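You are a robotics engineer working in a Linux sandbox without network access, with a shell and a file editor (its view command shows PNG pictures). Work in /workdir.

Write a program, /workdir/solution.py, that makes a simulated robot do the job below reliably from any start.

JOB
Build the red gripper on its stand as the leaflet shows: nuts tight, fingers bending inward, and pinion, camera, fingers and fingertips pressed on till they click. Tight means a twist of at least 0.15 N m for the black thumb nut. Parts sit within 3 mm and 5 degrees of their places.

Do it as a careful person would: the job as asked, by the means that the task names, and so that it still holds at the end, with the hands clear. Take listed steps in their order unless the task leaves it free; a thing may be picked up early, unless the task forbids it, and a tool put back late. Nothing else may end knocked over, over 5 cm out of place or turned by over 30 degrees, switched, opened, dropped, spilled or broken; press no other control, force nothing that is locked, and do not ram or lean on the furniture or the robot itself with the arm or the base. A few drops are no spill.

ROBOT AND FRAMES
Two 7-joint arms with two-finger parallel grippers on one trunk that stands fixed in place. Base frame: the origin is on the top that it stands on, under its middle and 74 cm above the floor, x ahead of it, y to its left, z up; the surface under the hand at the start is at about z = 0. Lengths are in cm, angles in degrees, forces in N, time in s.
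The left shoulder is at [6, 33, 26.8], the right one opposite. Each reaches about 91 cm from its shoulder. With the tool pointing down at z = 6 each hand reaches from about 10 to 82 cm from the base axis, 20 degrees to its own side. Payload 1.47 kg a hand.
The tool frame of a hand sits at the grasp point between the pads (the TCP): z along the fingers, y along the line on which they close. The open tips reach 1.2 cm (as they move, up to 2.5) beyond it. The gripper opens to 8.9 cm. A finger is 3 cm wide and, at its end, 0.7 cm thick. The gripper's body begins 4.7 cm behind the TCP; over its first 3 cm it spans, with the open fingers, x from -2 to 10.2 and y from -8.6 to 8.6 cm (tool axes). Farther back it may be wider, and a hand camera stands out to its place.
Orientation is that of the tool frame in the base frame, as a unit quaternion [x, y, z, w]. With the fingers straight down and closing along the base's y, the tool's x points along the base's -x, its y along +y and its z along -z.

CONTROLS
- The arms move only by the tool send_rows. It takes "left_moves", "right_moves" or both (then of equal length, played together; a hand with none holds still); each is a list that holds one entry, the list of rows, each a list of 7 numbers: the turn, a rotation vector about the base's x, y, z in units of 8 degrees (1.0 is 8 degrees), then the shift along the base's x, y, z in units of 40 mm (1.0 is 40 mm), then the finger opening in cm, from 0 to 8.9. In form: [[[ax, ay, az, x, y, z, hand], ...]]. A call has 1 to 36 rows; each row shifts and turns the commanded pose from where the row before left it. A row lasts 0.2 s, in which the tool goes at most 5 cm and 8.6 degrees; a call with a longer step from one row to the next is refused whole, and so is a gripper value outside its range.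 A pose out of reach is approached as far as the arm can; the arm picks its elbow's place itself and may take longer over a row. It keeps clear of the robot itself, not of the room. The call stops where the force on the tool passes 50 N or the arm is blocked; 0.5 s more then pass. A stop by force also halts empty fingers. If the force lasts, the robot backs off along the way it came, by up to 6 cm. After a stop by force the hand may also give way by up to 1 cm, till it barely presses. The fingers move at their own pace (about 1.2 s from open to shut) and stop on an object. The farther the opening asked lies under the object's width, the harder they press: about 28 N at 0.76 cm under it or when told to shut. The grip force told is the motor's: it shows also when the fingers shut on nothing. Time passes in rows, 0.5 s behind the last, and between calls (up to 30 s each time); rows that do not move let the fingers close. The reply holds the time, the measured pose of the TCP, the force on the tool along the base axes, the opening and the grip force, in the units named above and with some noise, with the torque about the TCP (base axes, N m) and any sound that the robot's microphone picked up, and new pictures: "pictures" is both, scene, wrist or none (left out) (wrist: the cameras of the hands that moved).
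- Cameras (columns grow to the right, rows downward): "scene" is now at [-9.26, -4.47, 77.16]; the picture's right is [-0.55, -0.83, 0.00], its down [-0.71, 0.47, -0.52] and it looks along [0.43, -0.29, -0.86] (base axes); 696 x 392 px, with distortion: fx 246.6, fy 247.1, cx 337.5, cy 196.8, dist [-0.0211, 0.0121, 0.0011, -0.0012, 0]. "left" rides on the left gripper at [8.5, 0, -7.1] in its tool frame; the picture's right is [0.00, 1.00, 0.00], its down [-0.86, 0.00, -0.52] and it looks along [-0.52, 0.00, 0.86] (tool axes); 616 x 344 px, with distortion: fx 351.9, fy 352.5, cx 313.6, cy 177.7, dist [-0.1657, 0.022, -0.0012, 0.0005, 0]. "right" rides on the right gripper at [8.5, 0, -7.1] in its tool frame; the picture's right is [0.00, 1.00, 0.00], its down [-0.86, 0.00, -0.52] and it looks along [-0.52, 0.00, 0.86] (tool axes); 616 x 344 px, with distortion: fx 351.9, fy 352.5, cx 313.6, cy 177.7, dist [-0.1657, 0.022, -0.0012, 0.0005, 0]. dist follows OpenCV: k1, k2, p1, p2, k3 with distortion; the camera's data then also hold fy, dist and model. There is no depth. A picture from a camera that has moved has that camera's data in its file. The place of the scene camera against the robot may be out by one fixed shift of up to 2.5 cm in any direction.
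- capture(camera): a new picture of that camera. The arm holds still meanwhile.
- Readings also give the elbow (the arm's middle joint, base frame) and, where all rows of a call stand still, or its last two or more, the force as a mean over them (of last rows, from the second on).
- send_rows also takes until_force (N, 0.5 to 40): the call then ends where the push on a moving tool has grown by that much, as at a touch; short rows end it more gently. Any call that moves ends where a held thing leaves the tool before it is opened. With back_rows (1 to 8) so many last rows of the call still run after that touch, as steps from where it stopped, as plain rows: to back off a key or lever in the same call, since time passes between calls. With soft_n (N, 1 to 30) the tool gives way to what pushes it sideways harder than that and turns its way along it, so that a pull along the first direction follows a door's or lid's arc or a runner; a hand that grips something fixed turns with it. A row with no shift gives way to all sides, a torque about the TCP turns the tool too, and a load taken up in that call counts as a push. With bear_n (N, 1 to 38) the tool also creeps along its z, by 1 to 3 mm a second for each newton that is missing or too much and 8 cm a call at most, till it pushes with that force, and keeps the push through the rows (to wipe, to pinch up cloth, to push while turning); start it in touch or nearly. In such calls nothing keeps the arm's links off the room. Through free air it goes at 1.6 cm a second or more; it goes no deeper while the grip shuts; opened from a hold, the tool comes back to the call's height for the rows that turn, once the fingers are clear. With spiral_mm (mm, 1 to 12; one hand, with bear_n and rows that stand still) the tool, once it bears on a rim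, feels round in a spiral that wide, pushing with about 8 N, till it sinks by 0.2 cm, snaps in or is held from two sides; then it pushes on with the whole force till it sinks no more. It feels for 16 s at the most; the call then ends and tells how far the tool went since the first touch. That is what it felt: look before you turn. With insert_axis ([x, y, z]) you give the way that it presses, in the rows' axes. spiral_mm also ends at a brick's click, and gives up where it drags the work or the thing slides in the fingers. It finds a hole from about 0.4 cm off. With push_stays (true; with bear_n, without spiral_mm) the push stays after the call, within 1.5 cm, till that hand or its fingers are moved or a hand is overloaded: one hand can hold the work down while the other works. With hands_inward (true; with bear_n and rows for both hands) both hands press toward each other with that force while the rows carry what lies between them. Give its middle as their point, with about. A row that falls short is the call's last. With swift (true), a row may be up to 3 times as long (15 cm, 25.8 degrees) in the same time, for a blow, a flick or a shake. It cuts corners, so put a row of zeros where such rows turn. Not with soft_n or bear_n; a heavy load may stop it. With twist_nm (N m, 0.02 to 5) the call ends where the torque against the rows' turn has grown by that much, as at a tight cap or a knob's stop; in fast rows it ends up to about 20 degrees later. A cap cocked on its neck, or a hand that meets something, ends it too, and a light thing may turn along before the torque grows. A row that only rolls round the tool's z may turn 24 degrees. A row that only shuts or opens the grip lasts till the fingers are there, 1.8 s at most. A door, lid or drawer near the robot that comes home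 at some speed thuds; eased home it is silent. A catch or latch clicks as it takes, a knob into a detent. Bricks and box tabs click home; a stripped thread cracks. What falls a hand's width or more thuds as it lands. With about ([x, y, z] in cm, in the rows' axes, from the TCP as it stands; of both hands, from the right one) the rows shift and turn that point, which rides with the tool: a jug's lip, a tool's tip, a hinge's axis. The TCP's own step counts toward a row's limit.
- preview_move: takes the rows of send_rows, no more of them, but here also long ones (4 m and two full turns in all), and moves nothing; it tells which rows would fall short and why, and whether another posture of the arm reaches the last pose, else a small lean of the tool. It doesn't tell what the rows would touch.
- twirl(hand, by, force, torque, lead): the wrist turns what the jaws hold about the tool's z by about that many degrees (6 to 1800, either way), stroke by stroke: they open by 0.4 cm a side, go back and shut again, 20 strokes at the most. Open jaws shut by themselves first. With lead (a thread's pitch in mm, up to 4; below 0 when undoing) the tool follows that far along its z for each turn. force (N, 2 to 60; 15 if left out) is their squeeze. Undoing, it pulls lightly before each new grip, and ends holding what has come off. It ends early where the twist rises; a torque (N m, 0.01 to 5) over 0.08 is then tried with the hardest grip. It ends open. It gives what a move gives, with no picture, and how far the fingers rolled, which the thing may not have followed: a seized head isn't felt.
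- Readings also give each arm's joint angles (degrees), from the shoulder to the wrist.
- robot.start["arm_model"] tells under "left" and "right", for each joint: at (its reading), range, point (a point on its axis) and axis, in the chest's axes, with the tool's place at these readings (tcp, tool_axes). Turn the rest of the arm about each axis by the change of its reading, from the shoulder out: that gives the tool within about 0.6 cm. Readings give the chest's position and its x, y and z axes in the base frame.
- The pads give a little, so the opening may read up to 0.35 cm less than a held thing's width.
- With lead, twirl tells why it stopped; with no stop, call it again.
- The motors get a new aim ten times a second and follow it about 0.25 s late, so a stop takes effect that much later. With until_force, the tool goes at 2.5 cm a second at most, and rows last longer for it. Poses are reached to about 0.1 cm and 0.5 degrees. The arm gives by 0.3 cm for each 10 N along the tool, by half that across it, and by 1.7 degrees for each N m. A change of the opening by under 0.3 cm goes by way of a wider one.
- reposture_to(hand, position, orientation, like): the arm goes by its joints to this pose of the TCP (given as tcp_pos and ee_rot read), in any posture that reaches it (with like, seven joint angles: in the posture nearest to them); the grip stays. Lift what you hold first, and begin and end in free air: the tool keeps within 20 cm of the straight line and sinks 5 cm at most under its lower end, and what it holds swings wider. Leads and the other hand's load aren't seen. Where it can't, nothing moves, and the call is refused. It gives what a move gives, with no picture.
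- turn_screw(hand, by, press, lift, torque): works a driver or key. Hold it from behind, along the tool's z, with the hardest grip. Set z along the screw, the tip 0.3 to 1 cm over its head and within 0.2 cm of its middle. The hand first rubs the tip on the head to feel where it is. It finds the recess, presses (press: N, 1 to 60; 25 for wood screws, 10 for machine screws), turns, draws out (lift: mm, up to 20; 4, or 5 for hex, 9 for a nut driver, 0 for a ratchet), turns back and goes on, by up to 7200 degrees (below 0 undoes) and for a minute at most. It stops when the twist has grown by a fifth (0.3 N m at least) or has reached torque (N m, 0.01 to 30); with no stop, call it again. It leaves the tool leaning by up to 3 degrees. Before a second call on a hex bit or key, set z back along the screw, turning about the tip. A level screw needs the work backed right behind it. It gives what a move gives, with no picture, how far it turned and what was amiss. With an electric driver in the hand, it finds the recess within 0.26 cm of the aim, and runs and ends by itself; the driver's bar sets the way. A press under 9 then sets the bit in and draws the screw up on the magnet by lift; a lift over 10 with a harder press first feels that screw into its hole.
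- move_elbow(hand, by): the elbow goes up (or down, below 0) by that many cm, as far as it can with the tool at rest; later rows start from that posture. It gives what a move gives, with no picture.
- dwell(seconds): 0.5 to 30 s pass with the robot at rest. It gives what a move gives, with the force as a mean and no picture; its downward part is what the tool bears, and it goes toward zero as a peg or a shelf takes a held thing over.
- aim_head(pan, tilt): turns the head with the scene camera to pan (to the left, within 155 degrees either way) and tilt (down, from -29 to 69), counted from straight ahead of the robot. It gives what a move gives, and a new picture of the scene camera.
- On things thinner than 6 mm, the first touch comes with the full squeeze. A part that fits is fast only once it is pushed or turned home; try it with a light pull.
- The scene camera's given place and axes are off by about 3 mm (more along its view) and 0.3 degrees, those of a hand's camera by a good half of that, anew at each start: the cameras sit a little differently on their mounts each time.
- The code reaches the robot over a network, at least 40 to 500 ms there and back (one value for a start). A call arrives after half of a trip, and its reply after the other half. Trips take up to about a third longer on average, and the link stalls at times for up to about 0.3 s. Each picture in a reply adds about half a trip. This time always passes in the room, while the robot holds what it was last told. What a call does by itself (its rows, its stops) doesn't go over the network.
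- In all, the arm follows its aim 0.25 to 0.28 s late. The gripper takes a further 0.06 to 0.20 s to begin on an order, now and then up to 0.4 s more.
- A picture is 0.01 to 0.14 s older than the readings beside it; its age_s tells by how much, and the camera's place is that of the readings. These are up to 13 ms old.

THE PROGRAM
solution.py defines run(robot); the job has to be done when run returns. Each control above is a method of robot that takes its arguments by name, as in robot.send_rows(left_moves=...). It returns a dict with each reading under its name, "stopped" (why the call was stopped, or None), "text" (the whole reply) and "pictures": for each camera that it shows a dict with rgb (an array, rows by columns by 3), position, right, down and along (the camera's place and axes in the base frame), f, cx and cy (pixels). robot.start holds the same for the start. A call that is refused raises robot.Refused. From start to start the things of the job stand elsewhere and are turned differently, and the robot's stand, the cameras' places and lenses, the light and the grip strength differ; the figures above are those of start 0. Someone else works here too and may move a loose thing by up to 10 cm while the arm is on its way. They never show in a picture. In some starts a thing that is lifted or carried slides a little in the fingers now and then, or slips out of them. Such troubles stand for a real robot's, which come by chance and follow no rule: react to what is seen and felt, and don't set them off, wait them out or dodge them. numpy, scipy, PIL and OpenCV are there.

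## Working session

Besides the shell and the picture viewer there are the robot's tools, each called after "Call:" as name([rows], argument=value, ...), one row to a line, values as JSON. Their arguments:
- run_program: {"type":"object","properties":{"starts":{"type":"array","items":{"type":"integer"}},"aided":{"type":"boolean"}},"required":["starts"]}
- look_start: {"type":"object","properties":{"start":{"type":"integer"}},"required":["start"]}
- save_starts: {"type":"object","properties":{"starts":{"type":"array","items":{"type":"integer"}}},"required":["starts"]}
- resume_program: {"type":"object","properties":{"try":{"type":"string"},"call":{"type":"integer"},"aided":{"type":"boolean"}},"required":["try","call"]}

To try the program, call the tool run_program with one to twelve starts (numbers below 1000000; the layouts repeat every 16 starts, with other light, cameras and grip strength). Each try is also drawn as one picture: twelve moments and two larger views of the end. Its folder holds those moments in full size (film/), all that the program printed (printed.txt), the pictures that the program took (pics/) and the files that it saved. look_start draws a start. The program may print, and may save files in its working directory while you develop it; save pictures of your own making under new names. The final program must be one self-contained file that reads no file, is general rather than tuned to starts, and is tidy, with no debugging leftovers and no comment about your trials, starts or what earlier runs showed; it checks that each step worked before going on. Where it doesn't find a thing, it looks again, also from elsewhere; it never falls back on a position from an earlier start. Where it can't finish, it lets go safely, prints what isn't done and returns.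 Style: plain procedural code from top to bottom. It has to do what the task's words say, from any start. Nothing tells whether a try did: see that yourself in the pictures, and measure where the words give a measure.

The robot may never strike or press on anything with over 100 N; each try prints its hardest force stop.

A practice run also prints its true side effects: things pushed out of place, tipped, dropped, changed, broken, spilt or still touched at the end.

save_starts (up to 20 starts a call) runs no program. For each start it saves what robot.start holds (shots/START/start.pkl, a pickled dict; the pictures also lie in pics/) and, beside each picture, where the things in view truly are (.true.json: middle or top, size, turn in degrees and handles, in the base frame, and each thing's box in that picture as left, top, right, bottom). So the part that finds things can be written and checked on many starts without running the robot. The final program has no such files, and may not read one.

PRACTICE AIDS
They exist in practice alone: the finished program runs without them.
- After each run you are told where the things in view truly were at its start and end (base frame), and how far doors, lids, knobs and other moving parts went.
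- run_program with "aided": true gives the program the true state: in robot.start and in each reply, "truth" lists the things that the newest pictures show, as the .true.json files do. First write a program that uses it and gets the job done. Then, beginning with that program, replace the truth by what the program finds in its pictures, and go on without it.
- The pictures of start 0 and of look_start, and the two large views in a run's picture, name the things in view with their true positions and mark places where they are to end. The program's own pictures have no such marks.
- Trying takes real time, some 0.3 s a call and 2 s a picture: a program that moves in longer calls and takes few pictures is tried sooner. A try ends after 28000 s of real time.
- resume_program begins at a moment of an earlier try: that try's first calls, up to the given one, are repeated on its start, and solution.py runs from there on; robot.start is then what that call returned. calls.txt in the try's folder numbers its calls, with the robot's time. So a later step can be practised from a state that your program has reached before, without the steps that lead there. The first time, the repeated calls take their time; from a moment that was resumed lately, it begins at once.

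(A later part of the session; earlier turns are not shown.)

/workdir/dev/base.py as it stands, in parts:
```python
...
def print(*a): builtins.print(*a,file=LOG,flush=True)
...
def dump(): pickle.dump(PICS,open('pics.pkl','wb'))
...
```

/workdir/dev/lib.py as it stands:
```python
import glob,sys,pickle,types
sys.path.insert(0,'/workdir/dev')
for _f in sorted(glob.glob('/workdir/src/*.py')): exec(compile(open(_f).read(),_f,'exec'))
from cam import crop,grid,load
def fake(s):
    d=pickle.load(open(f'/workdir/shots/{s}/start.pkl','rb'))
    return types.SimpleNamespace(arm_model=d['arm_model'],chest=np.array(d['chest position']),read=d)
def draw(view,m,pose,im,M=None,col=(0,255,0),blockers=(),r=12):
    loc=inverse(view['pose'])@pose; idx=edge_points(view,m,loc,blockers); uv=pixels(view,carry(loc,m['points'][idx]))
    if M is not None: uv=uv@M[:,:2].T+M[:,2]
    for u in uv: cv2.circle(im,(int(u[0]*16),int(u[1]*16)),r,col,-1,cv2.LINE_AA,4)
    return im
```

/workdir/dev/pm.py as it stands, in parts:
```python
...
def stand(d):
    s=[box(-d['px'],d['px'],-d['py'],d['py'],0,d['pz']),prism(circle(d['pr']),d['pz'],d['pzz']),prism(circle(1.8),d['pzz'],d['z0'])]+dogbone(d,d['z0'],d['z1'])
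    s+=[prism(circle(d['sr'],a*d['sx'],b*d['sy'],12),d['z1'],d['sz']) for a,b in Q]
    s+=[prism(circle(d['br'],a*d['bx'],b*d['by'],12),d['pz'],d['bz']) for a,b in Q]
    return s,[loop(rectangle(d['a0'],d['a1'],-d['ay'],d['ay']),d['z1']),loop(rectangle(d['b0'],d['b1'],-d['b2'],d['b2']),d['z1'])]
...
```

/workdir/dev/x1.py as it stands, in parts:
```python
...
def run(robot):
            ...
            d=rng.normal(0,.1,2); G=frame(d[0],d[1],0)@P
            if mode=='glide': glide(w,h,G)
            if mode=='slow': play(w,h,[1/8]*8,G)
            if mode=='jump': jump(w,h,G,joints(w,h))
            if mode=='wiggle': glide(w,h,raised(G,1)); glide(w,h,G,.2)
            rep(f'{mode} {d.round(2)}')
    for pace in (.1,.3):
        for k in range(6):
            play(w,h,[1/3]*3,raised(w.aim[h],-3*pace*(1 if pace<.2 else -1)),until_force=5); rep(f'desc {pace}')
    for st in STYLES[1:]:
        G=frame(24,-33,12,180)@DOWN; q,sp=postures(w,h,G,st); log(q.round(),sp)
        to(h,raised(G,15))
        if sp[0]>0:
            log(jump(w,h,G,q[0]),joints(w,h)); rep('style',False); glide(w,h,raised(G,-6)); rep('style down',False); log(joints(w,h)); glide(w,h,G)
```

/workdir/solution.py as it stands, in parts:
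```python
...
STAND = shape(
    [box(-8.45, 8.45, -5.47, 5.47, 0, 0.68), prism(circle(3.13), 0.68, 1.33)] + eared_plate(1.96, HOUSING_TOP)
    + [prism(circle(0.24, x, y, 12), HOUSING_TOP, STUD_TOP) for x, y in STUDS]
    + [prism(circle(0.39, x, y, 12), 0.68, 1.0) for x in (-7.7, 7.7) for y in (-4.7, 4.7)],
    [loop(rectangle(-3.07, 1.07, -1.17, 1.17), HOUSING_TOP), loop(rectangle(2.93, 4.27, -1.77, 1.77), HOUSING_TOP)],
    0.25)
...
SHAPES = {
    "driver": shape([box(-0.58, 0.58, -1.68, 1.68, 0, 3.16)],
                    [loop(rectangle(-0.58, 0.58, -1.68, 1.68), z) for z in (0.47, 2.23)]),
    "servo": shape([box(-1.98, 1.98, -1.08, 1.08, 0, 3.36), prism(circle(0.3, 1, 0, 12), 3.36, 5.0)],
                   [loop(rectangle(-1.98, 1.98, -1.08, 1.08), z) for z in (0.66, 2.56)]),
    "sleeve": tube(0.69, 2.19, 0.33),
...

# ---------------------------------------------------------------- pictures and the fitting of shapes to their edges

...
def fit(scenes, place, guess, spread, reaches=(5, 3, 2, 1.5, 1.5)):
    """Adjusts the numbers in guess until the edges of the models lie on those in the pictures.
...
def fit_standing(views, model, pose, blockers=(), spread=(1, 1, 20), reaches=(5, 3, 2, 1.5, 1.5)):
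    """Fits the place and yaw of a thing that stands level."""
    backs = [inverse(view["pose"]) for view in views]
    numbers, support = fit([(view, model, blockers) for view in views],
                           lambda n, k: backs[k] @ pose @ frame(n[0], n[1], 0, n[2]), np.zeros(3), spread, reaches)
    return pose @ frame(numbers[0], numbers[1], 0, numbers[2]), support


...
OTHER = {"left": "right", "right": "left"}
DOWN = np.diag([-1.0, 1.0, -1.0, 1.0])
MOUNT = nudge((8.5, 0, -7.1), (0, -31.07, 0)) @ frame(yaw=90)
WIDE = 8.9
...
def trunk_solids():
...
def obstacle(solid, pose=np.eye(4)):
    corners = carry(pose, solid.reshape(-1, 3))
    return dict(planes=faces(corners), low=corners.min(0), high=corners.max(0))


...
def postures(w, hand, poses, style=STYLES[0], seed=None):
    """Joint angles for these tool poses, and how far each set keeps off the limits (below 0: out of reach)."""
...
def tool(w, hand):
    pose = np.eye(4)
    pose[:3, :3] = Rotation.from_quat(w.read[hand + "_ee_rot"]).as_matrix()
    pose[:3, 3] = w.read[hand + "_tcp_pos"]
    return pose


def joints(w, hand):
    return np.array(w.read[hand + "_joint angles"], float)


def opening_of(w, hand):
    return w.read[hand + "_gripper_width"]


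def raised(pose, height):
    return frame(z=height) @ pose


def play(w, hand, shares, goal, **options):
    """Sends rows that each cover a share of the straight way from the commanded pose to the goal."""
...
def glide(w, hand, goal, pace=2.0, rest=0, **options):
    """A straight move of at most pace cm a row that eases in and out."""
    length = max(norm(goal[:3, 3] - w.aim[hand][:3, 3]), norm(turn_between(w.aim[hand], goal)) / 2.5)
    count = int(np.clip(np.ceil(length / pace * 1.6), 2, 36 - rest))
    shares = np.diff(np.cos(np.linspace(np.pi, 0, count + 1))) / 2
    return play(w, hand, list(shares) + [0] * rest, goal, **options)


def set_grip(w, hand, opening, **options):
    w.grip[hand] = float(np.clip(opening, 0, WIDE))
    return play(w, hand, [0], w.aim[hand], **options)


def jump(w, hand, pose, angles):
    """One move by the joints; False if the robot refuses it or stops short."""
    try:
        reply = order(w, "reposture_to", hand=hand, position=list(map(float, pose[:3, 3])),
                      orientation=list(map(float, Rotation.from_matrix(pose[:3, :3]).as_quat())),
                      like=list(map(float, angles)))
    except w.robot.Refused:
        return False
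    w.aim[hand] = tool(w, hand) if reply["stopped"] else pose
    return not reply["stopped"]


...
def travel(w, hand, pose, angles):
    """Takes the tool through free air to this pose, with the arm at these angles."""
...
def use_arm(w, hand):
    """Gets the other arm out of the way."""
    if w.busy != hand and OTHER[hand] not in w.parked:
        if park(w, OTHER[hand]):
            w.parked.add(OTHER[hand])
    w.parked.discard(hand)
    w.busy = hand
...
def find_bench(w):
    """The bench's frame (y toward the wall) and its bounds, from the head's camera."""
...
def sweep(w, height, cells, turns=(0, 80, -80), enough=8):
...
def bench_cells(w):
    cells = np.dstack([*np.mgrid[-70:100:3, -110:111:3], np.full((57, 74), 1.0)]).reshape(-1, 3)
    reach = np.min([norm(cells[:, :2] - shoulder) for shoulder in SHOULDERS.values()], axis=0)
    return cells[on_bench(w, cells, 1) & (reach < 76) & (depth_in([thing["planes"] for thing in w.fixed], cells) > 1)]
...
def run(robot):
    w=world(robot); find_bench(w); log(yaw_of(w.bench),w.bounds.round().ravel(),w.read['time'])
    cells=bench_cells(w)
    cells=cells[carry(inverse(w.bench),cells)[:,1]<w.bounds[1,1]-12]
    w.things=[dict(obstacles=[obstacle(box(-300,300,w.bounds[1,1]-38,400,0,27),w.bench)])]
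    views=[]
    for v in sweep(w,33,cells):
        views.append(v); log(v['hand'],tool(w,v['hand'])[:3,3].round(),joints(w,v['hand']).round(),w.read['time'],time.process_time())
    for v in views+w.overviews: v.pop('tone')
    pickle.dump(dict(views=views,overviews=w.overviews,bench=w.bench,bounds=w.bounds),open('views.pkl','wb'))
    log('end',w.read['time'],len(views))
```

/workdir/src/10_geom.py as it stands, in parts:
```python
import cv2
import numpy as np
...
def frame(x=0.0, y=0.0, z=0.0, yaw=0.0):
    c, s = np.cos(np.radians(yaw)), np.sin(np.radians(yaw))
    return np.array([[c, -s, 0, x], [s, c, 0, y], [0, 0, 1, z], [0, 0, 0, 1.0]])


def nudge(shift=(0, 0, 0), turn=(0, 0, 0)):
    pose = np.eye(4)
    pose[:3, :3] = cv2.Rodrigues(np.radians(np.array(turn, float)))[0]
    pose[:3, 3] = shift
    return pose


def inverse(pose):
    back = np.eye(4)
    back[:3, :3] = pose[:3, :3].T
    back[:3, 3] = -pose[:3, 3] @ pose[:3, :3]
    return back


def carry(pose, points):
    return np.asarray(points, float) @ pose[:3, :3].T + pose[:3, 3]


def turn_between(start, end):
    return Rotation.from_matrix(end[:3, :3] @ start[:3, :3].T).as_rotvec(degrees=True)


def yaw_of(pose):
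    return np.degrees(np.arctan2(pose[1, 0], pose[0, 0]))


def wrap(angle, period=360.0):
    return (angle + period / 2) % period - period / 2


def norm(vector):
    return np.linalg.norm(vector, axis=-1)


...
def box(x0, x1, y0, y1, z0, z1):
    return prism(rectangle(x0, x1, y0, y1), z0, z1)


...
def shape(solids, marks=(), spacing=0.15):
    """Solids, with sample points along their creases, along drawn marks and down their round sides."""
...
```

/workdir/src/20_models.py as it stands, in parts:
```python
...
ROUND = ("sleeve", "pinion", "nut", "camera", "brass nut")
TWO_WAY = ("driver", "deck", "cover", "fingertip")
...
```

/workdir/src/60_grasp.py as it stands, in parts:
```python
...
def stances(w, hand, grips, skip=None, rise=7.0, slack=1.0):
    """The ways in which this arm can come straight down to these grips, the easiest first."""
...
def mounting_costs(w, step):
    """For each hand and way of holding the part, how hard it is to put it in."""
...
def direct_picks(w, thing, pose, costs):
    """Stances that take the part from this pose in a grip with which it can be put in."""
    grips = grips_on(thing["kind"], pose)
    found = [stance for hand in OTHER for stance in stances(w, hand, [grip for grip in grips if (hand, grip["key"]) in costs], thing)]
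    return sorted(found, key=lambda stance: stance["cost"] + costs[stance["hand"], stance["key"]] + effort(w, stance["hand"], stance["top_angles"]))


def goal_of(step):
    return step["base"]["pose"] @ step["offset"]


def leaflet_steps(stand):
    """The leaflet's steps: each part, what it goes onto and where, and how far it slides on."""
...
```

```bash
cd /workdir && cat > src/65_work.py <<'E'


# ---------------------------------------------------------------- measuring against the stand

def built_blockers(w, skip=None):
    return [(SHAPES[thing["kind"]]["planes"], thing["pose"]) for thing in w.things if thing.get("built") and thing is not skip]


def shift_built(w, drift):
    """Moves the stand's known place, and all that is on it, to where this arm's camera has it."""
    for thing in [thing for thing in w.things if thing.get("built")]:
        thing["pose"] = drift @ thing["pose"]
        add_thing(w, thing)


def calibrate(w, hand):
    """Finds how the hand's camera really sits, from pictures of the stand with the wrist rolled."""
    top = max(solid["high"][2] for thing in w.things if thing.get("built") for solid in thing["obstacles"])
    grips = [dict(pose=w.stand["pose"] @ frame(0, 0, top + 7, yaw) @ DOWN, width=WIDE, cost=0) for yaw in range(0, 360, 30)]
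    options, views = stances(w, hand, grips, rise=0, slack=0), []
    set_grip(w, hand, WIDE)
    for roll in (-100, 0, 100) if joints(w, hand)[6] < 0 else (100, 0, -100):
        stance = min(options, key=lambda stance: abs(stance["angles"][6] - roll) + 10 * stance["cost"], default=None)
        if stance and travel(w, hand, stance["pose"], stance["angles"]):
            views.append(look(w, hand))
    place = lambda n, k: inverse(views[k]["told"] @ nudge(n[:3], n[3:6])) @ w.stand["pose"] @ frame(n[6], n[7], 0, n[8])
    numbers, support = fit([(view, STAND, built_blockers(w, w.stand)) for view in views], place, np.zeros(9),
                           [0.1] * 3 + [0.1] * 3 + [0.5, 0.5, 0.5], (12, 8, 5, 3, 2, 1.5, 1.5))
    log("calibrate", hand, len(views), numbers, support, w.stand["pose"][:3, 3])
    if len(views) > 1 and support > 0.4:
        w.correction[hand] = nudge(numbers[:3], numbers[3:6])
        w.calibrated.add(hand)
        shift_built(w, w.stand["pose"] @ frame(numbers[6], numbers[7], 0, numbers[8]) @ inverse(w.stand["pose"]))


def sight_stand(w, view):
    """Takes the stand's place from this view; False if the view doesn't bear it out."""
    blockers, pose = built_blockers(w, w.stand), w.stand["pose"]
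    if w.held:
        blockers.append((SHAPES[w.held["kind"]]["planes"], view["tool"] @ w.held["in_hand"]))
    level = frame(*pose[:2, 3], 0, yaw_of(pose))
    placed = lambda n: level @ nudge(n[:3], n[3:])
    numbers, support = fit([(view, STAND, blockers)], lambda n, k: inverse(view["pose"]) @ placed(n), np.zeros(6),
                           [0.2, 0.2, 0.02, 0.02, 0.02, 0.2], (6, 4, 2, 1.5, 1.5))
    log("  stand", placed(numbers)[:3, 3], numbers, support)
    if support > 0.35:
        shift_built(w, placed(numbers) @ inverse(pose))
    return support > 0.35


def sight_built(w, view, thing, spread):
    """Fits a part on the stand, with this much play along and about its own axes; returns the numbers and their support."""
    blockers, pose = built_blockers(w, thing), thing["pose"]
    if w.held:
        blockers.append((SHAPES[w.held["kind"]]["planes"], view["tool"] @ w.held["in_hand"]))
    numbers, support = fit([(view, SHAPES[thing["kind"]], blockers)], lambda n, k: inverse(view["pose"]) @ pose @ frame(*n),
                           np.zeros(4), spread, (5, 3, 2, 1.5, 1.5))
    log("  built", thing["kind"], numbers, support)
    return numbers, support


def sight_load(w, view, spread, reaches=(5, 3, 2, 1.5, 1.5)):
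    """Fits the held part; spread tells how far it may have moved along and about the base's axes as the hand has them."""
    pose = view["tool"] @ w.held["in_hand"]
    pivot = frame(*carry(pose, GRIPS[w.held["kind"]][0]), np.degrees(np.arctan2(-view["tool"][0, 1], view["tool"][1, 1])))
    placed = lambda n: pivot @ nudge(n[:3], n[3:]) @ inverse(pivot) @ pose
    numbers, support = fit([(view, SHAPES[w.held["kind"]], built_blockers(w))], lambda n, k: inverse(view["pose"]) @ placed(n),
                           np.zeros(6), spread, reaches)
    log("  load", w.held["kind"], numbers, support)
    return inverse(view["tool"]) @ placed(numbers), support


# ---------------------------------------------------------------- picking up

def holding(w):
    if w.held and opening_of(w, w.held["hand"]) < w.held["width"] - 0.7:
        log("LOST", w.held["kind"], tool(w, w.held["hand"])[:3, 3])
        w.held = None
    return w.held is not None


def candidates(w, kind):
    return sorted([thing for thing in w.things if thing["kind"] == kind and not thing.get("built")],
                  key=lambda thing: 0.004 * norm(thing["pose"][:2, 3] - w.stand["pose"][:2, 3]) - thing["score"])


def hover(w, stance):
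    hand = stance["hand"]
    use_arm(w, hand)
    set_grip(w, hand, stance["width"] + 1.0 + 2 * np.clip(stance["room"] - 0.15, 0, 0.6) if False else WIDE)
    return travel(w, hand, stance["top"], stance["top_angles"])


def grasp(w, thing, stance):
    """From above the part: goes down, grips it and lifts it. False if it isn't in the hand then."""
    hand, width = stance["hand"], stance["width"]
    w.grip[hand] = min(WIDE, width + 1.0 + 2 * np.clip(stance["room"] - 0.2, 0, 0.6))
    glide(w, hand, raised(stance["pose"], stance["top"][2, 3] - stance["pose"][2, 3] - 0.5), rest=3)
    blocked = glide(w, hand, stance["pose"], 0.8, until_force=5)["stopped"]
    log("  down", blocked, tool(w, hand)[:3, 3] - stance["pose"][:3, 3])
    if not blocked:
        set_grip(w, hand, max(0, width - 1.5))
        log("  grip", opening_of(w, hand), w.read[hand + "_grasp_force"], w.read[hand + "_wrist_force"])
        if -0.6 < opening_of(w, hand) - width < 0.3:
            view = look(w, hand)
            w.held = dict(kind=thing["kind"], hand=hand, width=width, in_hand=inverse(stance["pose"]) @ thing["pose"])
            w.held["in_hand"] = inverse(view["tool"]) @ frame(*(view["tool"] @ w.held["in_hand"])[:2, 3], 0, yaw_of(view["tool"] @ w.held["in_hand"]))
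            w.held["in_hand"], support = sight_load(w, view, [0.3, 0.1, 1e-4, 1e-4, 1e-4, 1e-4 if thing["kind"] in ROUND else 2], (9, 5, 3, 2, 1.5, 1.5))
            log("  in hand", w.held["in_hand"][:3, 3], (inverse(view["tool"]) @ tool(w, hand))[:3, 3])
            forget(w, thing)
    if not w.held:
        set_grip(w, hand, min(WIDE, width + 1.2))
    glide(w, hand, stance["top"], 1.5)
    return holding(w)


def fetch(w, step):
    """Finds a part for this step and takes it in a grip with which it can be put in."""
    kind, costs = step["kind"], mounting_costs(w, step)
    for attempt in range(6):
        things = candidates(w, kind)
        if not things:
            return False
        options = direct_picks(w, things[0], things[0]["pose"], costs)
        if not options:
            things[0]["score"] -= 1
            continue
        hand = options[0]["hand"]
        if hand not in w.calibrated:
            use_arm(w, hand)
            calibrate(w, hand)
        log("fetch", kind, hand, things[0]["pose"][:2, 3], options[0]["key"], options[0]["angles"], options[0]["cost"])
        if not hover(w, options[0]):
            continue
        seen = [thing for thing in notice(w, look(w, hand)) if thing["kind"] == kind
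                and norm(thing["pose"][:2, 3] - things[0]["pose"][:2, 3]) < 1.5]
        log("  seen", [(t["pose"][:2, 3], t["agreement"], t["support"], t["marks"]) for t in seen])
        if not seen:
            things[0]["score"] -= 0.3
            continue
        near = [stance for stance in direct_picks(w, seen[0], seen[0]["pose"], costs) if stance["hand"] == hand
                and np.abs(stance["top_angles"] - joints(w, hand)).max() < 35]
        if near and grasp(w, seen[0], near[0]):
            return True
    return False


# ---------------------------------------------------------------- putting in

def seat_for(w, step, pose):
    """The tool's pose when the held part is in its place, with the part turned as little as may be from this pose."""
    goal = goal_of(step)
    period = 1e-6 if step["kind"] in ROUND else 180 if step["kind"] in TWO_WAY else 360
    turn = yaw_of(pose) - yaw_of(goal)
    return goal @ frame(yaw=turn - wrap(turn, period)) @ inverse(w.held["in_hand"])


def bring(w, step):
    """Carries the held part to above its place."""
    hand, kind = w.held["hand"], step["kind"]
    yaws = range(0, 360, 15 if kind in ROUND else 180 if kind in TWO_WAY else 360)
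    grips = [dict(pose=goal_of(step) @ frame(yaw=yaw) @ inverse(w.held["in_hand"]), width=w.held["width"], cost=0) for yaw in yaws]
    for grip in grips:
        eye = (grip["pose"] @ MOUNT)[:2, 3]
        grip["cost"] = -0.4 * (w.stand["pose"][:2, 3] - grip["pose"][:2, 3]) @ (grip["pose"][:2, 3] - eye) / 60
    rise = max(solid["high"][2] for thing in w.things if thing.get("built") for solid in thing["obstacles"]) + 2.5 - goal_of(step)[2, 3]
    for stance in stances(w, hand, grips, rise=rise, slack=0.7)[:4]:
        log("bring", stance["top"][:3, 3], stance["angles"], stance["cost"], stance["room"])
        if travel(w, hand, stance["top"], stance["top_angles"]):
            return stance
        if not holding(w):
            break
    return None


def settle_at(w, hand, pose):
    """Brings the tool as exactly as may be to this pose, a short way off."""
    for _ in range(3):
        now = tool(w, hand)
        if norm(now[:3, 3] - pose[:3, 3]) < 0.03 and norm(turn_between(now, pose)) < 0.25:
            break
        goal = nudge(pose[:3, 3], turn_between(now, pose)) @ nudge(-w.aim[hand][:3, 3]) @ w.aim[hand]
        if not jump(w, hand, goal, postures(w, hand, goal, seed=joints(w, hand))[0][0]):
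            glide(w, hand, goal, rest=1)
    log("  settled", tool(w, hand)[:3, 3] - pose[:3, 3], turn_between(pose, tool(w, hand)))


def line_up(w, step, height):
    """Measures the stand and the held part in one picture, and sets the part this high over its place."""
    hand = w.held["hand"]
    view = look(w, hand)
    sight_stand(w, view)
    base = step["base"]
    if base is not w.stand:
        numbers, support = sight_built(w, view, base, [0.1, 0.05, 1e-4, 0.2])
    in_hand, support = sight_load(w, view, [0.1, 0.1, 1e-3, 1e-3, 1e-3, 1e-4 if step["kind"] in ROUND else 1])
    seat = seat_for(w, step, view["tool"] @ w.held["in_hand"]) @ inverse(view["tool"]) @ tool(w, hand)
    log("  off", seat[:3, 3] - tool(w, hand)[:3, 3], turn_between(tool(w, hand), seat))
    settle_at(w, hand, raised(seat, height))
    return seat


def sink(w, hand, level, pace, force):
    """Straight down to this height of the TCP, at pace cm a row, unless the push grows by force first."""
    drop = w.aim[hand][2, 3] - level
    count = int(np.clip(np.ceil(abs(drop) / pace), 1, 34))
    reply = play(w, hand, [1 / count] * count + [0], raised(w.aim[hand], -drop), until_force=force)
    log("  sink", tool(w, hand)[:3, 3], level, reply[hand + "_wrist_force"], reply["stopped"], heard(reply))
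    return reply


def heard(reply):
    return [line for line in reply["text"].split("\n") if "sound" in line or "click" in line or "hear" in line]


def insert(w, step):
    hand, depth = w.held["hand"], step["depth"]
    line_up(w, step, depth + 0.4)
    seat = line_up(w, step, depth + 0.3)
    level = seat[2, 3]
    log("  seat", seat[:3, 3])
    for height, pace in ((depth - 0.4, 0.08), (0.5, 0.3), (-0.4, 0.08)):
        if level + height < w.aim[hand][2, 3] and sink(w, hand, level + height, pace, 4)["stopped"]:
            break
    left = tool(w, hand)[2, 3] - level
    log("  left", left)
    look(w, hand)
    if left > 0.2 or step["kind"] in ("pinion", "camera", "finger", "fingertip"):
        reply = play(w, hand, [0, 0], w.aim[hand], bear_n=25 if step["kind"] in ("pinion", "camera", "finger", "fingertip") else 10, spiral_mm=3, insert_axis=[0, 0, -1])
        log("  spiral", tool(w, hand)[:3, 3] - seat[:3, 3], reply["text"][:600])
        look(w, hand)
    if step["kind"] == "nut":
        for _ in range(4):
            reply = order(w, "twirl", hand=hand, by=720, force=15, torque=0.2, lead=1.0)
            log("  twirl", tool(w, hand)[:3, 3] - seat[:3, 3], reply["text"][:700])
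            w.aim[hand] = tool(w, hand)
            if reply["stopped"]:
                break
    return True


def let_go(w, stance):
    hand = w.held["hand"]
    set_grip(w, hand, w.held["width"] + 0.9)
    w.held = None
    glide(w, hand, raised(w.aim[hand], stance["top"][2, 3] - w.aim[hand][2, 3]), 1.5)


def mount(w, step):
    if not fetch(w, step):
        return False
    stance = bring(w, step)
    if not stance:
        return False
    hand = w.held["hand"]
    insert(w, step)
    let_go(w, stance)
    set_grip(w, hand, WIDE)
    view = look(w, hand)
    step.update(pose=goal_of(step), built=True)
    add_thing(w, step)
    sight_stand(w, view)
    numbers, support = sight_built(w, view, step, [0.1, 0.1, 1e-4, 1e-4 if step["kind"] in ROUND else 1])
    sight_built(w, view, step, [0.003, 0.003, 0.3, 1e-4])
    if support > 0.4:
        step["pose"] = step["pose"] @ frame(*numbers)
    return True
E
cat > src/90_run.py <<'E'


# ---------------------------------------------------------------- the job

def new_world(robot):
    w = SimpleNamespace(robot=robot, read=dict(robot.start), arm_model=robot.start["arm_model"],
                        chest=np.array(robot.start["chest position"]), fixed=[obstacle(solid) for solid in trunk_solids()],
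                        things=[], clutter=[], ground=np.zeros(GRID.shape[:2], np.int8), stripe=np.inf, stand=None,
                        held=None, busy=None, rest={}, calibrated=set(), correction={hand: np.eye(4) for hand in OTHER},
                        grip={hand: WIDE for hand in OTHER})
    w.aim = {hand: tool(w, hand) for hand in OTHER}
    return w


def look_over_bench(w):
    find_bench(w)
    cells = bench_cells(w)
    w.clutter = [obstacle(box(-300, 300, w.bounds[1, 1] - 38, 400, 0, 27), w.bench)]
    views = list(sweep(w, 33, cells[carry(inverse(w.bench), cells)[:, 1] < w.bounds[1, 1] - 12]))
    learn_bench(w, views)
    find_leaflets(w, views)
    pose = find_stand(w, views)
    if pose is None:
        return False
    w.stand = add_thing(w, dict(kind="stand", pose=pose, built=True))
    for view in views:
        notice(w, view)
    return True


def build(w, steps):
    for number, step in enumerate(steps):
        if not step.get("built"):
            checkpoint(w, steps, number)
            if not mount(w, step):
                print("Not done: the", step["kind"], "and the steps after it.")
                return


def run(robot):
    w = new_world(robot)
    if not look_over_bench(w):
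        print("Not done: the gripper's stand wasn't found.")
        return
    build(w, leaflet_steps(w.stand))
E
sed -i 's/^import cv2$/from types import SimpleNamespace\n\nimport cv2/' src/10_geom.py
python3 - <<'E'
s=open('/workdir/src/55_find.py').read()
s=s.replace('carry(w.stand, STAND','carry(w.stand["pose"], STAND')
s=s.replace('''    blockers = [(SHAPES[thing["kind"]]["planes"], thing["pose"]) for thing in w.things if thing.get("built")]
    pose, support = fit_standing([view], STAND, w.stand, blockers[1:], (0.2, 0.2, 0.2), (4, 2, 1.5))
    return pose @ inverse(w.stand) if''','''    pose, support = fit_standing([view], STAND, w.stand["pose"], built_blockers(w, w.stand), (0.2, 0.2, 0.2), (4, 2, 1.5))
    return pose @ inverse(w.stand["pose"]) if''')
open('/workdir/src/55_find.py','w').write(s)
E
cat > dev/devtail.py <<'E'

import pickle, time, base64, zlib, traceback
np.set_printoptions(precision=3, suppress=True, linewidth=220)
_LOG = open('log.txt', 'w'); _W = [None]; _N = [0]; _PIC = [0]
def _fmt(a):
    if isinstance(a, (float, np.floating)): return f'{a:.3f}'
    if isinstance(a, (list, tuple)): return '(' + ' '.join(map(_fmt, a)) + ')'
    if isinstance(a, np.ndarray) and a.shape == (7,): return str(a.round().astype(int))
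    return str(a).replace('\n', ' | ')
def log(*a): print(f"{_W[0].read['time']:.0f} #{_N[0]}", *map(_fmt, a), file=_LOG, flush=True)
_order = order; _VIEWS = open('views.pkl', 'wb'); _look = look; _CALLS = open('texts.txt', 'w')
def order(w, name, **k):
    _W[0] = w; _N[0] += 1
    try: r = _order(w, name, **k)
    except w.robot.Refused as e:
        log('REFUSED', name, str(e)[:200]); _N[0] -= 1; raise
    if name != 'capture':
        print(_N[0], name, {a: b for a, b in k.items() if 'moves' not in a and a not in ('position', 'orientation', 'like')}, r['text'].replace('\n', ' | '), file=_CALLS, flush=True)
    if r.get('stopped') and 'until_force' not in k: log('STOP', name, r['stopped'])
    return r
def look(w, hand):
    v = _look(w, hand)
    pickle.dump(dict(n=_N[0], view={a: (cv2.imencode('.png', b)[1] if a == 'rgb' else b) for a, b in v.items() if a != 'tone'}, held=w.held,
                     things=[(t['kind'], t['pose'], t.get('built')) for t in w.things]), _VIEWS); _VIEWS.flush()
    return v
def checkpoint(w, steps, number):
    robot = w.robot; del w.robot; read = w.read; w.read = {a: b for a, b in read.items() if a != 'pictures'}; over = w.overviews; w.overviews = []
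    open(f'cp{number}_{_N[0]}.pkl', 'wb').write(zlib.compress(pickle.dumps((w, steps, _N[0], robot.start['pictures'] if False else None))))
    w.robot, w.read, w.overviews = robot, read, over
    log('=== STEP', number, steps[number]['kind'], 'cpu', time.process_time())
    if number >= STOP_AT: raise SystemExit
_run = run
def run(robot):
    try:
        if RESUME:
            w, steps, _N[0], _ = pickle.loads(zlib.decompress(base64.b64decode(RESUME))); w.robot = robot; w.read.update(robot.start); _W[0] = w
            build(w, steps)
        else: _run(robot)
    except SystemExit: pass
    except Exception: log(traceback.format_exc()); print(traceback.format_exc()[-600:])
    log('END')
E
cat > dev/build.py <<'E'
# build.py dev [stop_at] [checkpoint file] | final
import sys,glob,re,base64
src=''.join(open(f).read().strip('\n')+'\n\n\n' for f in sorted(glob.glob('/workdir/src/*.py'))).rstrip('\n')+'\n'
if sys.argv[1]=='final':
    src=''.join(l for l in src.splitlines(True) if not re.match(r'\s*(log|checkpoint)\(',l))
else:
    src+=open('/workdir/dev/devtail.py').read()+f"STOP_AT={sys.argv[2] if len(sys.argv)>2 else 99}\nRESUME={base64.b64encode(open(sys.argv[3],'rb').read()) if len(sys.argv)>3 else None}\n"
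compile(src,'solution.py','exec'); open('/workdir/solution.py','w').write(src)
E
sed -i 's/^from cam import crop,grid,load/from cam import crop,grid,load\nlog=lambda *a:None/' dev/lib.py
python3 dev/build.py dev 8
```

```text
(no output)
```

Call:
run_program(starts=[1,2])

```text
start 1: the program ran to its end; ended at 131 s after 70 calls; force stops 0; side effects: none; picture: runs/011_start1/film.png
truly, at the start (base frame, cm): servo motor middle [19.5, -12.6, 2.5], turned 179.0 degrees; spacer sleeve middle [7.4, 20.4, 1.1], turned 151.0 degrees; spacer sleeve middle [12.1, 18.1, 1.1], turned -71.0 degrees; spacer sleeve middle [30.7, 26.1, 1.1], turned -50.0 degrees; guide deck middle [38.4, 31.5, 0.8], turned -80.0 degrees; slotted cover middle [32.1, -3.8, 0.7], turned 179.0 degrees; toothed slider middle [24.4, 29.9, 1.6], turned 94.0 degrees; toothed slider middle [28.6, -22.1, 1.6], turned 70.0 degrees; black thumb nut middle [12.5, 23.5, 1.0], turned -150.0 degrees; black thumb nut middle [28.0, -16.0, 1.0], turned 85.0 degrees; black thumb nut middle [19.1, 6.0, 1.0], turned -164.0 degrees; black thumb nut middle [23.5, -27.6, 1.0], turned -173.0 degrees; brass pinion middle [39.1, 16.6, 0.5], turned 148.0 degrees; gripper finger middle [11.9, 6.8, 2.9], turned -147.0 degrees; rubber fingertip middle [16.7, 13.5, 1.0], turned -179.0 degrees; gripper finger middle [38.7, -17.1, 2.9], turned -127.0 degrees
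truly, at the end (base frame, cm): servo motor middle [19.5, -12.6, 2.5], turned 179.0 degrees; motor driver middle [20.9, 35.7, 1.6], turned -88.0 degrees; spacer sleeve middle [7.4, 20.4, 1.1], turned 151.0 degrees; spacer sleeve middle [12.1, 18.1, 1.1], turned -71.0 degrees; spacer sleeve middle [30.7, 26.1, 1.1], turned -50.0 degrees; spacer sleeve middle [19.4, 39.7, 1.1], turned 90.0 degrees; guide deck middle [38.4, 31.5, 0.8], turned -80.0 degrees; slotted cover middle [32.1, -3.8, 0.7], turned 179.0 degrees; toothed slider middle [24.4, 29.9, 1.6], turned 94.0 degrees; toothed slider middle [28.6, -22.1, 1.6], turned 70.0 degrees; black thumb nut middle [12.5, 23.5, 1.0], turned -150.0 degrees; black thumb nut middle [28.0, -16.0, 1.0], turned 85.0 degrees; black thumb nut middle [19.1, 6.0, 1.0], turned -164.0 degrees; black thumb nut middle [23.5, -27.6, 1.0], turned -173.0 degrees; brass pinion middle [39.1, 16.6, 0.5], turned 148.0 degrees; gripper finger middle [11.9, 6.8, 2.9], turned -147.0 degrees
Not done: the driver and the steps after it.

start 2: the program ran to its end; ended at 336 s after 203 calls; force stops 0; side effects: none; picture: runs/011_start2/film.png
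truly, at the start (base frame, cm): servo motor middle [41.0, 7.0, 2.5], turned -159.0 degrees; motor driver middle [53.9, 37.5, 1.6], turned -63.0 degrees; spacer sleeve middle [24.4, 21.8, 1.1], turned -92.0 degrees; spacer sleeve middle [19.4, 11.1, 1.1], turned -27.0 degrees; spacer sleeve middle [15.2, 24.3, 1.1], turned 101.0 degrees; spacer sleeve middle [29.6, 25.2, 1.1], turned 125.0 degrees; guide deck middle [40.5, 21.8, 0.8], turned -79.0 degrees; slotted cover middle [36.1, -6.4, 0.7], turned -70.0 degrees; toothed slider middle [20.9, 34.0, 1.6], turned -60.0 degrees; toothed slider middle [15.4, 1.9, 1.6], turned -150.0 degrees; black thumb nut middle [14.4, 8.7, 1.0], turned 172.0 degrees; black thumb nut middle [31.2, -22.2, 1.0], turned 93.0 degrees; black thumb nut middle [24.3, -17.3, 1.0], turned -20.0 degrees; black thumb nut middle [22.9, -4.8, 1.0], turned 102.0 degrees; brass pinion middle [32.3, 44.5, 0.5], turned -173.0 degrees; gripper finger middle [10.0, -12.7, 2.9], turned -160.0 degrees
truly, at the end (base frame, cm): servo motor middle [29.3, 13.0, 4.9], turned -90.0 degrees; motor driver middle [29.3, 8.4, 4.0], turned -90.0 degrees; spacer sleeve middle [24.4, 21.8, 1.1], turned -92.0 degrees; spacer sleeve middle [32.4, 18.2, 4.9], turned -59.0 degrees; spacer sleeve middle [32.5, 5.8, 4.9], turned 106.0 degrees; spacer sleeve middle [26.2, 18.2, 4.9], turned 163.0 degrees; guide deck middle [40.5, 21.8, 0.8], turned -79.0 degrees; slotted cover middle [36.1, -6.4, 0.7], turned -70.0 degrees; toothed slider middle [20.9, 34.0, 1.6], turned -60.0 degrees; toothed slider middle [15.4, 1.9, 1.6], turned -150.0 degrees; black thumb nut middle [14.4, 8.7, 1.0], turned 172.0 degrees; black thumb nut middle [31.2, -22.2, 1.0], turned 93.0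 degrees; black thumb nut middle [24.3, -17.3, 1.0], turned -20.0 degrees; black thumb nut middle [22.9, -4.8, 1.0], turned 102.0 degrees; gripper finger middle [10.0, -12.7, 2.9], turned -160.0 degrees; rubber fingertip middle [23.0, -12.4, 1.0], turned 174.0 degrees
Not done: the sleeve and the steps after it.
```

```bash
cd /workdir; cat runs/011_start1/log.txt | cut -c1-220; cat runs/011_start2/log.txt | cut -c1-260
```

```text
59 #36 === STEP 0 driver cpu 17.994
95 #47 calibrate left 3 [-0.123  0.143  0.159  0.156 -0.107 -0.044 -0.014  0.263 -0.005] 0.766 [29.111 12.112  0.   ]
95 #47 fetch driver left [20.741 35.962] (0 0 0) [ -53  -10   35  163 -167  -25  155] 14.370
102 #51   seen ()
102 #51 fetch driver left [20.741 35.962] (0 0 0) [ -53  -10   35  163 -167  -25  155] 14.482
105 #54   seen ()
105 #54 fetch driver left [24.38  67.085] (0 0 0) [-62   6   0 146   0  28 152] 1.122
111 #58   seen ()
111 #58 fetch driver left [20.741 35.962] (0 0 0) [ -53  -10   35  163 -167  -25  155] 14.487
118 #62   seen ()
118 #62 fetch driver left [24.38  67.085] (0 0 0) [-62   6   0 146   0  28 152] 1.122
124 #66   seen ()
124 #66 fetch driver left [20.741 35.962] (0 0 0) [ -53  -10   35  163 -167  -25  155] 14.453
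131 #70   seen ()
131 #70 END
64 #35 === STEP 0 driver cpu 18.560
102 #46 calibrate left 3 [ 0.018 -0.171  0.207  0.173  0.031  0.015  0.119 -0.108  0.021] 0.767 [29.387 12.216  0.   ]
102 #46 fetch driver left [53.708 37.662] (0 0 0) [ -6  20   0 126   0  34  20] 0.914
109 #50   seen (([53.853 37.615] 0.790 0.801 0.250))
115 #52   down None [-0.063 -0.005 -0.001]
117 #53   grip 1.190 28.000 (0.000 0.400 0.500)
117 #54   load driver [-0.038  0.013  0.    -0.    -0.    -0.124] 0.526
117 #54   in hand [0.038 0.013 3.925] [-0.035  0.127  0.026]
119 #55 bring [29.26   8.51  15.925] [ 46  -6   0 155   0  31  46] 3.226 0.199
123 #58   stand [29.268 12.092  0.011] [ 0.004 -0.011  0.011  0.003  0.002 -0.029] 0.768
123 #58   load driver [-0.054 -0.006  0.    -0.     0.     0.034] 0.696
123 #58   off [-0.074 -0.084 -9.563] [ 0.104 -0.09   0.224]
128 #61   settled [-0.036  0.014  0.003] [-0.219 -0.025 -0.338]
128 #62   stand [29.284 12.1    0.032] [-0.008  0.017  0.032  0.004  0.004 -0.066] 0.697
128 #62   load driver [ 0.004 -0.017  0.     0.     0.     0.011] 0.518
128 #62   off [ 0.028  0.012 -1.589] [ 0.154 -0.008  0.211]
130 #65   settled [-0.038 -0.032 -0.051] [-0.154  0.008 -0.096]
130 #65   seat [29.278  8.402  6.451]
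133 #66   sink [29.23  8.37  7.23] 7.251 (0.300 -0.200 0.700) None ()
134 #67   sink [29.25  8.38  6.91] 6.951 (-0.500 -0.500 0.200) None ()
137 #68   sink [29.31  8.39  6.34] 6.051 (0.100 0.000 -0.500) stopped in row 9 (left hand): the force on the tool changed by as much as was asked; the commanded pose now lies on the row's line, as far along as the tool got ()
137 #68   left -0.111
143 #73   stand [29.296 12.089  0.004] [0.011 0.012 0.004 0.004 0.001 0.06 ] 0.763
143 #73   built driver [ 0.017  0.076 -0.     0.011] 0.693
143 #73   built driver [ 0.     0.    -0.186 -0.   ] 0.667
143 #73 === STEP 1 servo cpu 20.507
143 #73 fetch servo left [41.138  7.203] (0 1 0) [ 36  13   0 136   0  31  58] 0.778
146 #76   seen (([41.073  7.183] 0.893 0.513 -0.000))
152 #78   down None [ 0.007  0.027 -0.007]
153 #79   grip 2.190 27.900 (-1.400 -0.100 -0.300)
153 #80   load servo [ 0.22   0.022  0.    -0.     0.    -0.08 ] 0.555
153 #80   in hand [-0.22   0.022  4.029] [-0.022  0.132  0.029]
156 #81 bring [29.285 13.318 16.033] [ 40 -13   0 162   0  31 130] 2.699 0.328
158 #83   stand [29.275 12.09  -0.012] [-0.001 -0.021 -0.012 -0.005 -0.001 -0.   ] 0.823
158 #83   load servo [-0.018 -0.    -0.    -0.    -0.     0.327] 0.627
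158 #83   off [ 0.002 -0.13  -9.528] [ 0.038 -0.221  0.037]
162 #86   settled [-0.002  0.02   0.058] [-0.038  0.384 -0.118]
162 #87   stand [29.281 12.075  0.007] [ 0.015  0.005  0.007 -0.008 -0.002  0.043] 0.713
162 #87   load servo [-0.013 -0.002 -0.    -0.    -0.     0.17 ] 0.532
162 #87   off [ 0.003 -0.048 -1.626] [ 0.011 -0.276  0.143]
165 #90   settled [-0.013 -0.042 -0.034] [-0.011  0.276  0.343]
165 #90   seat [29.303 13.192  6.534]
167 #91   sink [29.34 13.24  7.32] 7.334 (-0.400 0.100 0.100) None ()
168 #92   sink [29.32 13.24  7.01] 7.034 (0.300 -0.700 -0.700) None ()
171 #93   sink [29.28 13.22  6.36] 6.134 (0.300 0.900 0.800) stopped in row 10 (left hand): the force on the tool changed by as much as was asked; the commanded pose now lies on the row's line, as far along as the tool got ()
171 #93   left -0.174
177 #98   stand [29.284 12.083 -0.002] [-0.008  0.003 -0.002 -0.005 -0.003 -0.034] 0.823
177 #98   built servo [-0.171  0.011 -0.    -0.008] 0.515
177 #98   built servo [-0.     0.    -0.337 -0.   ] 0.495
177 #98 === STEP 2 sleeve cpu 21.589
177 #98 fetch sleeve left [19.437 11.297] (0 0 0) [ 58 -15   0 172   0  22 148] 2.166
180 #101   seen (([19.372 11.157] 0.956 0.857 0.000))
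187 #103   down None [-0.052  0.023 -0.036]
188 #104   grip 1.400 28.200 (0.800 -0.300 0.400)
188 #105   load sleeve [ 0.101  0.02  -0.     0.     0.     0.   ] 0.678
188 #105   in hand [-0.101  0.02   3.111] [-0.099  0.045  0.021]
191 #106 bring [32.422 18.38  15.11 ] [ 29 -14   0 162   0  32  86] 1.763 0.590
194 #109   stand [29.246 12.086 -0.009] [-0.003 -0.038 -0.009 -0.002  0.002 -0.007] 0.713
194 #109   load sleeve [-0.006 -0.005 -0.     0.     0.     0.   ] 0.648
194 #109   off [-0.    -0.128 -8.341] [ 0.147 -0.042  0.   ]
195 #110   settled [-0.02  -0.022  0.001] [-0.047  0.097  0.   ]
195 #111   stand [29.253 12.08  -0.004] [ 0.007  0.007 -0.004  0.     0.     0.06 ] 0.696
195 #111   load sleeve [-0.005 -0.011 -0.    -0.     0.     0.   ] 0.724
195 #111   off [-0.035 -0.008 -6.195] [ 0.146 -0.041  0.   ]
198 #114   settled [-0.005  0.008 -0.025] [0.266 0.005 0.   ]
198 #114   seat [32.415 18.282  6.795]
201 #115   sink [32.41 18.25 12.15] 12.175 (0.500 -0.100 -0.800) None ()
205 #116   sink [32.39 18.28  7.18] 7.295 (-0.300 0.000 -0.300) None ()
208 #117   sink [32.44 18.28  6.89] 6.395 (0.500 0.000 -0.800) stopped in row 8 (left hand): the force on the tool changed by as much as was asked; the commanded pose now lies on the row's line, as far along as the tool got ()
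208 #117   left 0.095
213 #122   stand [29.275 12.084 -0.009] [-0.004  0.022 -0.009 -0.001  0.001  0.01 ] 0.750
213 #122   built sleeve [ 0.016 -0.001  0.    -0.   ] 0.711
213 #122   built sleeve [ 0.     0.     0.029 -0.   ] 0.706
213 #122 === STEP 3 sleeve cpu 23.006
236 #133 calibrate right 3 [-0.062  0.211 -0.013  0.06   0.044  0.034  0.104 -0.035 -0.085] 0.764 [29.275 12.084 -0.009]
236 #133 fetch sleeve right [14.942 24.049] (-15 0 0) [ 79  32   0 110  24  32 104] 4.353
243 #137   seen (([15.204 24.231] 0.886 0.608 0.000))
250 #139   down None [ 0.02  -0.036  0.065]
251 #140   grip 1.370 27.600 (1.000 -0.100 0.300)
251 #141   load sleeve [ 0.028  0.004 -0.     0.     0.    -0.   ] 0.558
251 #141   in hand [1.136 0.004 3.081] [ 0.02  -0.036 -0.057]
254 #142 bring [32.174  6.025 15.262] [ 52  13   0 131  26  34  86] 1.401 0.541
258 #145   stand [29.249 11.971  0.009] [ 0.008  0.01   0.009 -0.    -0.001 -0.012] 0.707
258 #145   load sleeve [-0.     0.006 -0.     0.     0.    -0.   ] 0.698
258 #145   off [ 0.083  0.063 -8.192] [-0.065  0.09  -0.   ]
260 #146   settled [ 0.017  0.007 -0.008] [ 0.051 -0.083 -0.1  ]
260 #147   stand [29.272 11.989  0.015] [-0.018  0.023  0.015  0.001  0.001  0.009] 0.705
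260 #147   load sleeve [ 0.004 -0.002 -0.    -0.     0.    -0.   ] 0.683
260 #147   off [ 0.005 -0.027 -6.179] [-0.056  0.136 -0.   ]
262 #150   settled [-0.005  0.017 -0.031] [-0.373 -0.072  0.454]
262 #150   seat [32.255  6.023  7.051]
265 #151   sink [32.25  6.02 12.41] 12.431 (-0.600 1.600 0.200) None ()
270 #152   sink [32.29  6.    7.44] 7.551 (0.100 -0.100 -0.700) None ()
272 #153   sink [32.31  6.02  7.14] 6.651 (0.700 -0.200 1.000) stopped in row 8 (right hand): the force on the tool changed by as much as was asked; the commanded pose now lies on the row's line, as far along as the tool got ()
272 #153   left 0.089
278 #158   stand [29.232 12.018  0.013] [-0.029 -0.04   0.013 -0.001 -0.    -0.055] 0.701
278 #158   built sleeve [-0.012  0.051 -0.     0.   ] 0.839
278 #158   built sleeve [-0.     0.    -0.047  0.   ] 0.485
278 #158 === STEP 4 sleeve cpu 24.847
278 #158 fetch sleeve right [29.721 25.532] (0 0 0) [68 45  0 85  0 50 -7] 0.800
284 #162   seen (([29.598 25.223] 0.850 0.678 0.000))
290 #164   down None [-0.008  0.017 -0.046]
292 #165   grip 1.350 28.000 (-0.800 0.200 -0.200)
292 #166   load sleeve [-0.013  0.006 -0.    -0.     0.    -0.   ] 0.569
292 #166   in hand [0.013 0.006 3.028] [ 0.023  0.058 -0.052]
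295 #167 bring [26.144 18.217 15.041] [ 69  27   0 109   0  44 -45] 1.432 0.510
297 #170   stand [29.231 11.963 -0.008] [ 0.055 -0.001 -0.008 -0.002 -0.     0.108] 0.797
297 #170   load sleeve [-0.007 -0.004 -0.    -0.     0.    -0.   ] 0.678
297 #170   off [ 0.047 -0.032 -8.228] [ 0.246  0.105 -0.   ]
301 #173   settled [ 0.013  0.002 -0.022] [0.134 0.058 0.001]
301 #174   stand [29.26  11.986  0.002] [-0.023  0.029  0.002 -0.001  0.001  0.01 ] 0.799
301 #174   load sleeve [-0.009  0.001 -0.    -0.     0.     0.   ] 0.731
301 #174   off [ 0.001  0.019 -6.129] [-0.088  0.052 -0.   ]
304 #177   settled [ 0.009 -0.019  0.049] [ 0.026 -0.147 -0.096]
304 #177   seat [26.201 18.179  6.831]
306 #178   sink [26.22 18.13 12.17] 12.211 (0.300 1.200 -0.800) None ()
310 #179   sink [26.23 18.15  7.2 ] 7.331 (0.000 -0.300 0.200) None ()
313 #180   sink [26.24 18.2   6.88] 6.431 (0.000 0.300 0.000) stopped in row 8 (right hand): the force on the tool changed by as much as was asked; the commanded pose now lies on the row's line, as far along as the tool got ()
313 #180   left 0.049
318 #185   stand [29.234 11.973 -0.005] [ 0.012 -0.026 -0.005  0.001  0.001 -0.063] 0.784
318 #185   built sleeve [ 0.006  0.05   0.    -0.   ] 0.854
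318 #185   built sleeve [-0.     0.001  0.041  0.   ] 0.625
318 #185 === STEP 5 sleeve cpu 26.485
318 #185 fetch sleeve right [24.335 21.769] (-15 0 0) [72 45  0 82 -1 68 -3] 6.902
322 #188   seen ()
322 #188 fetch sleeve right [24.335 21.769] (-15 0 0) [72 45  0 82 -1 68 -3] 6.902
325 #191   seen ()
325 #191 fetch sleeve right [24.335 21.769] (-15 0 0) [72 45  0 82 -1 68 -3] 6.902
328 #194   seen ()
328 #194 fetch sleeve right [24.335 21.769] (-15 0 0) [72 45  0 82 -1 68 -3] 6.902
330 #197   seen ()
330 #197 fetch sleeve right [24.335 21.769] (-15 0 0) [72 45  0 82 -1 68 -3] 6.902
333 #200   seen ()
333 #200 fetch sleeve right [24.335 21.769] (-15 0 0) [72 45  0 82 -1 68 -3] 6.902
336 #203   seen ()
336 #203 END
```

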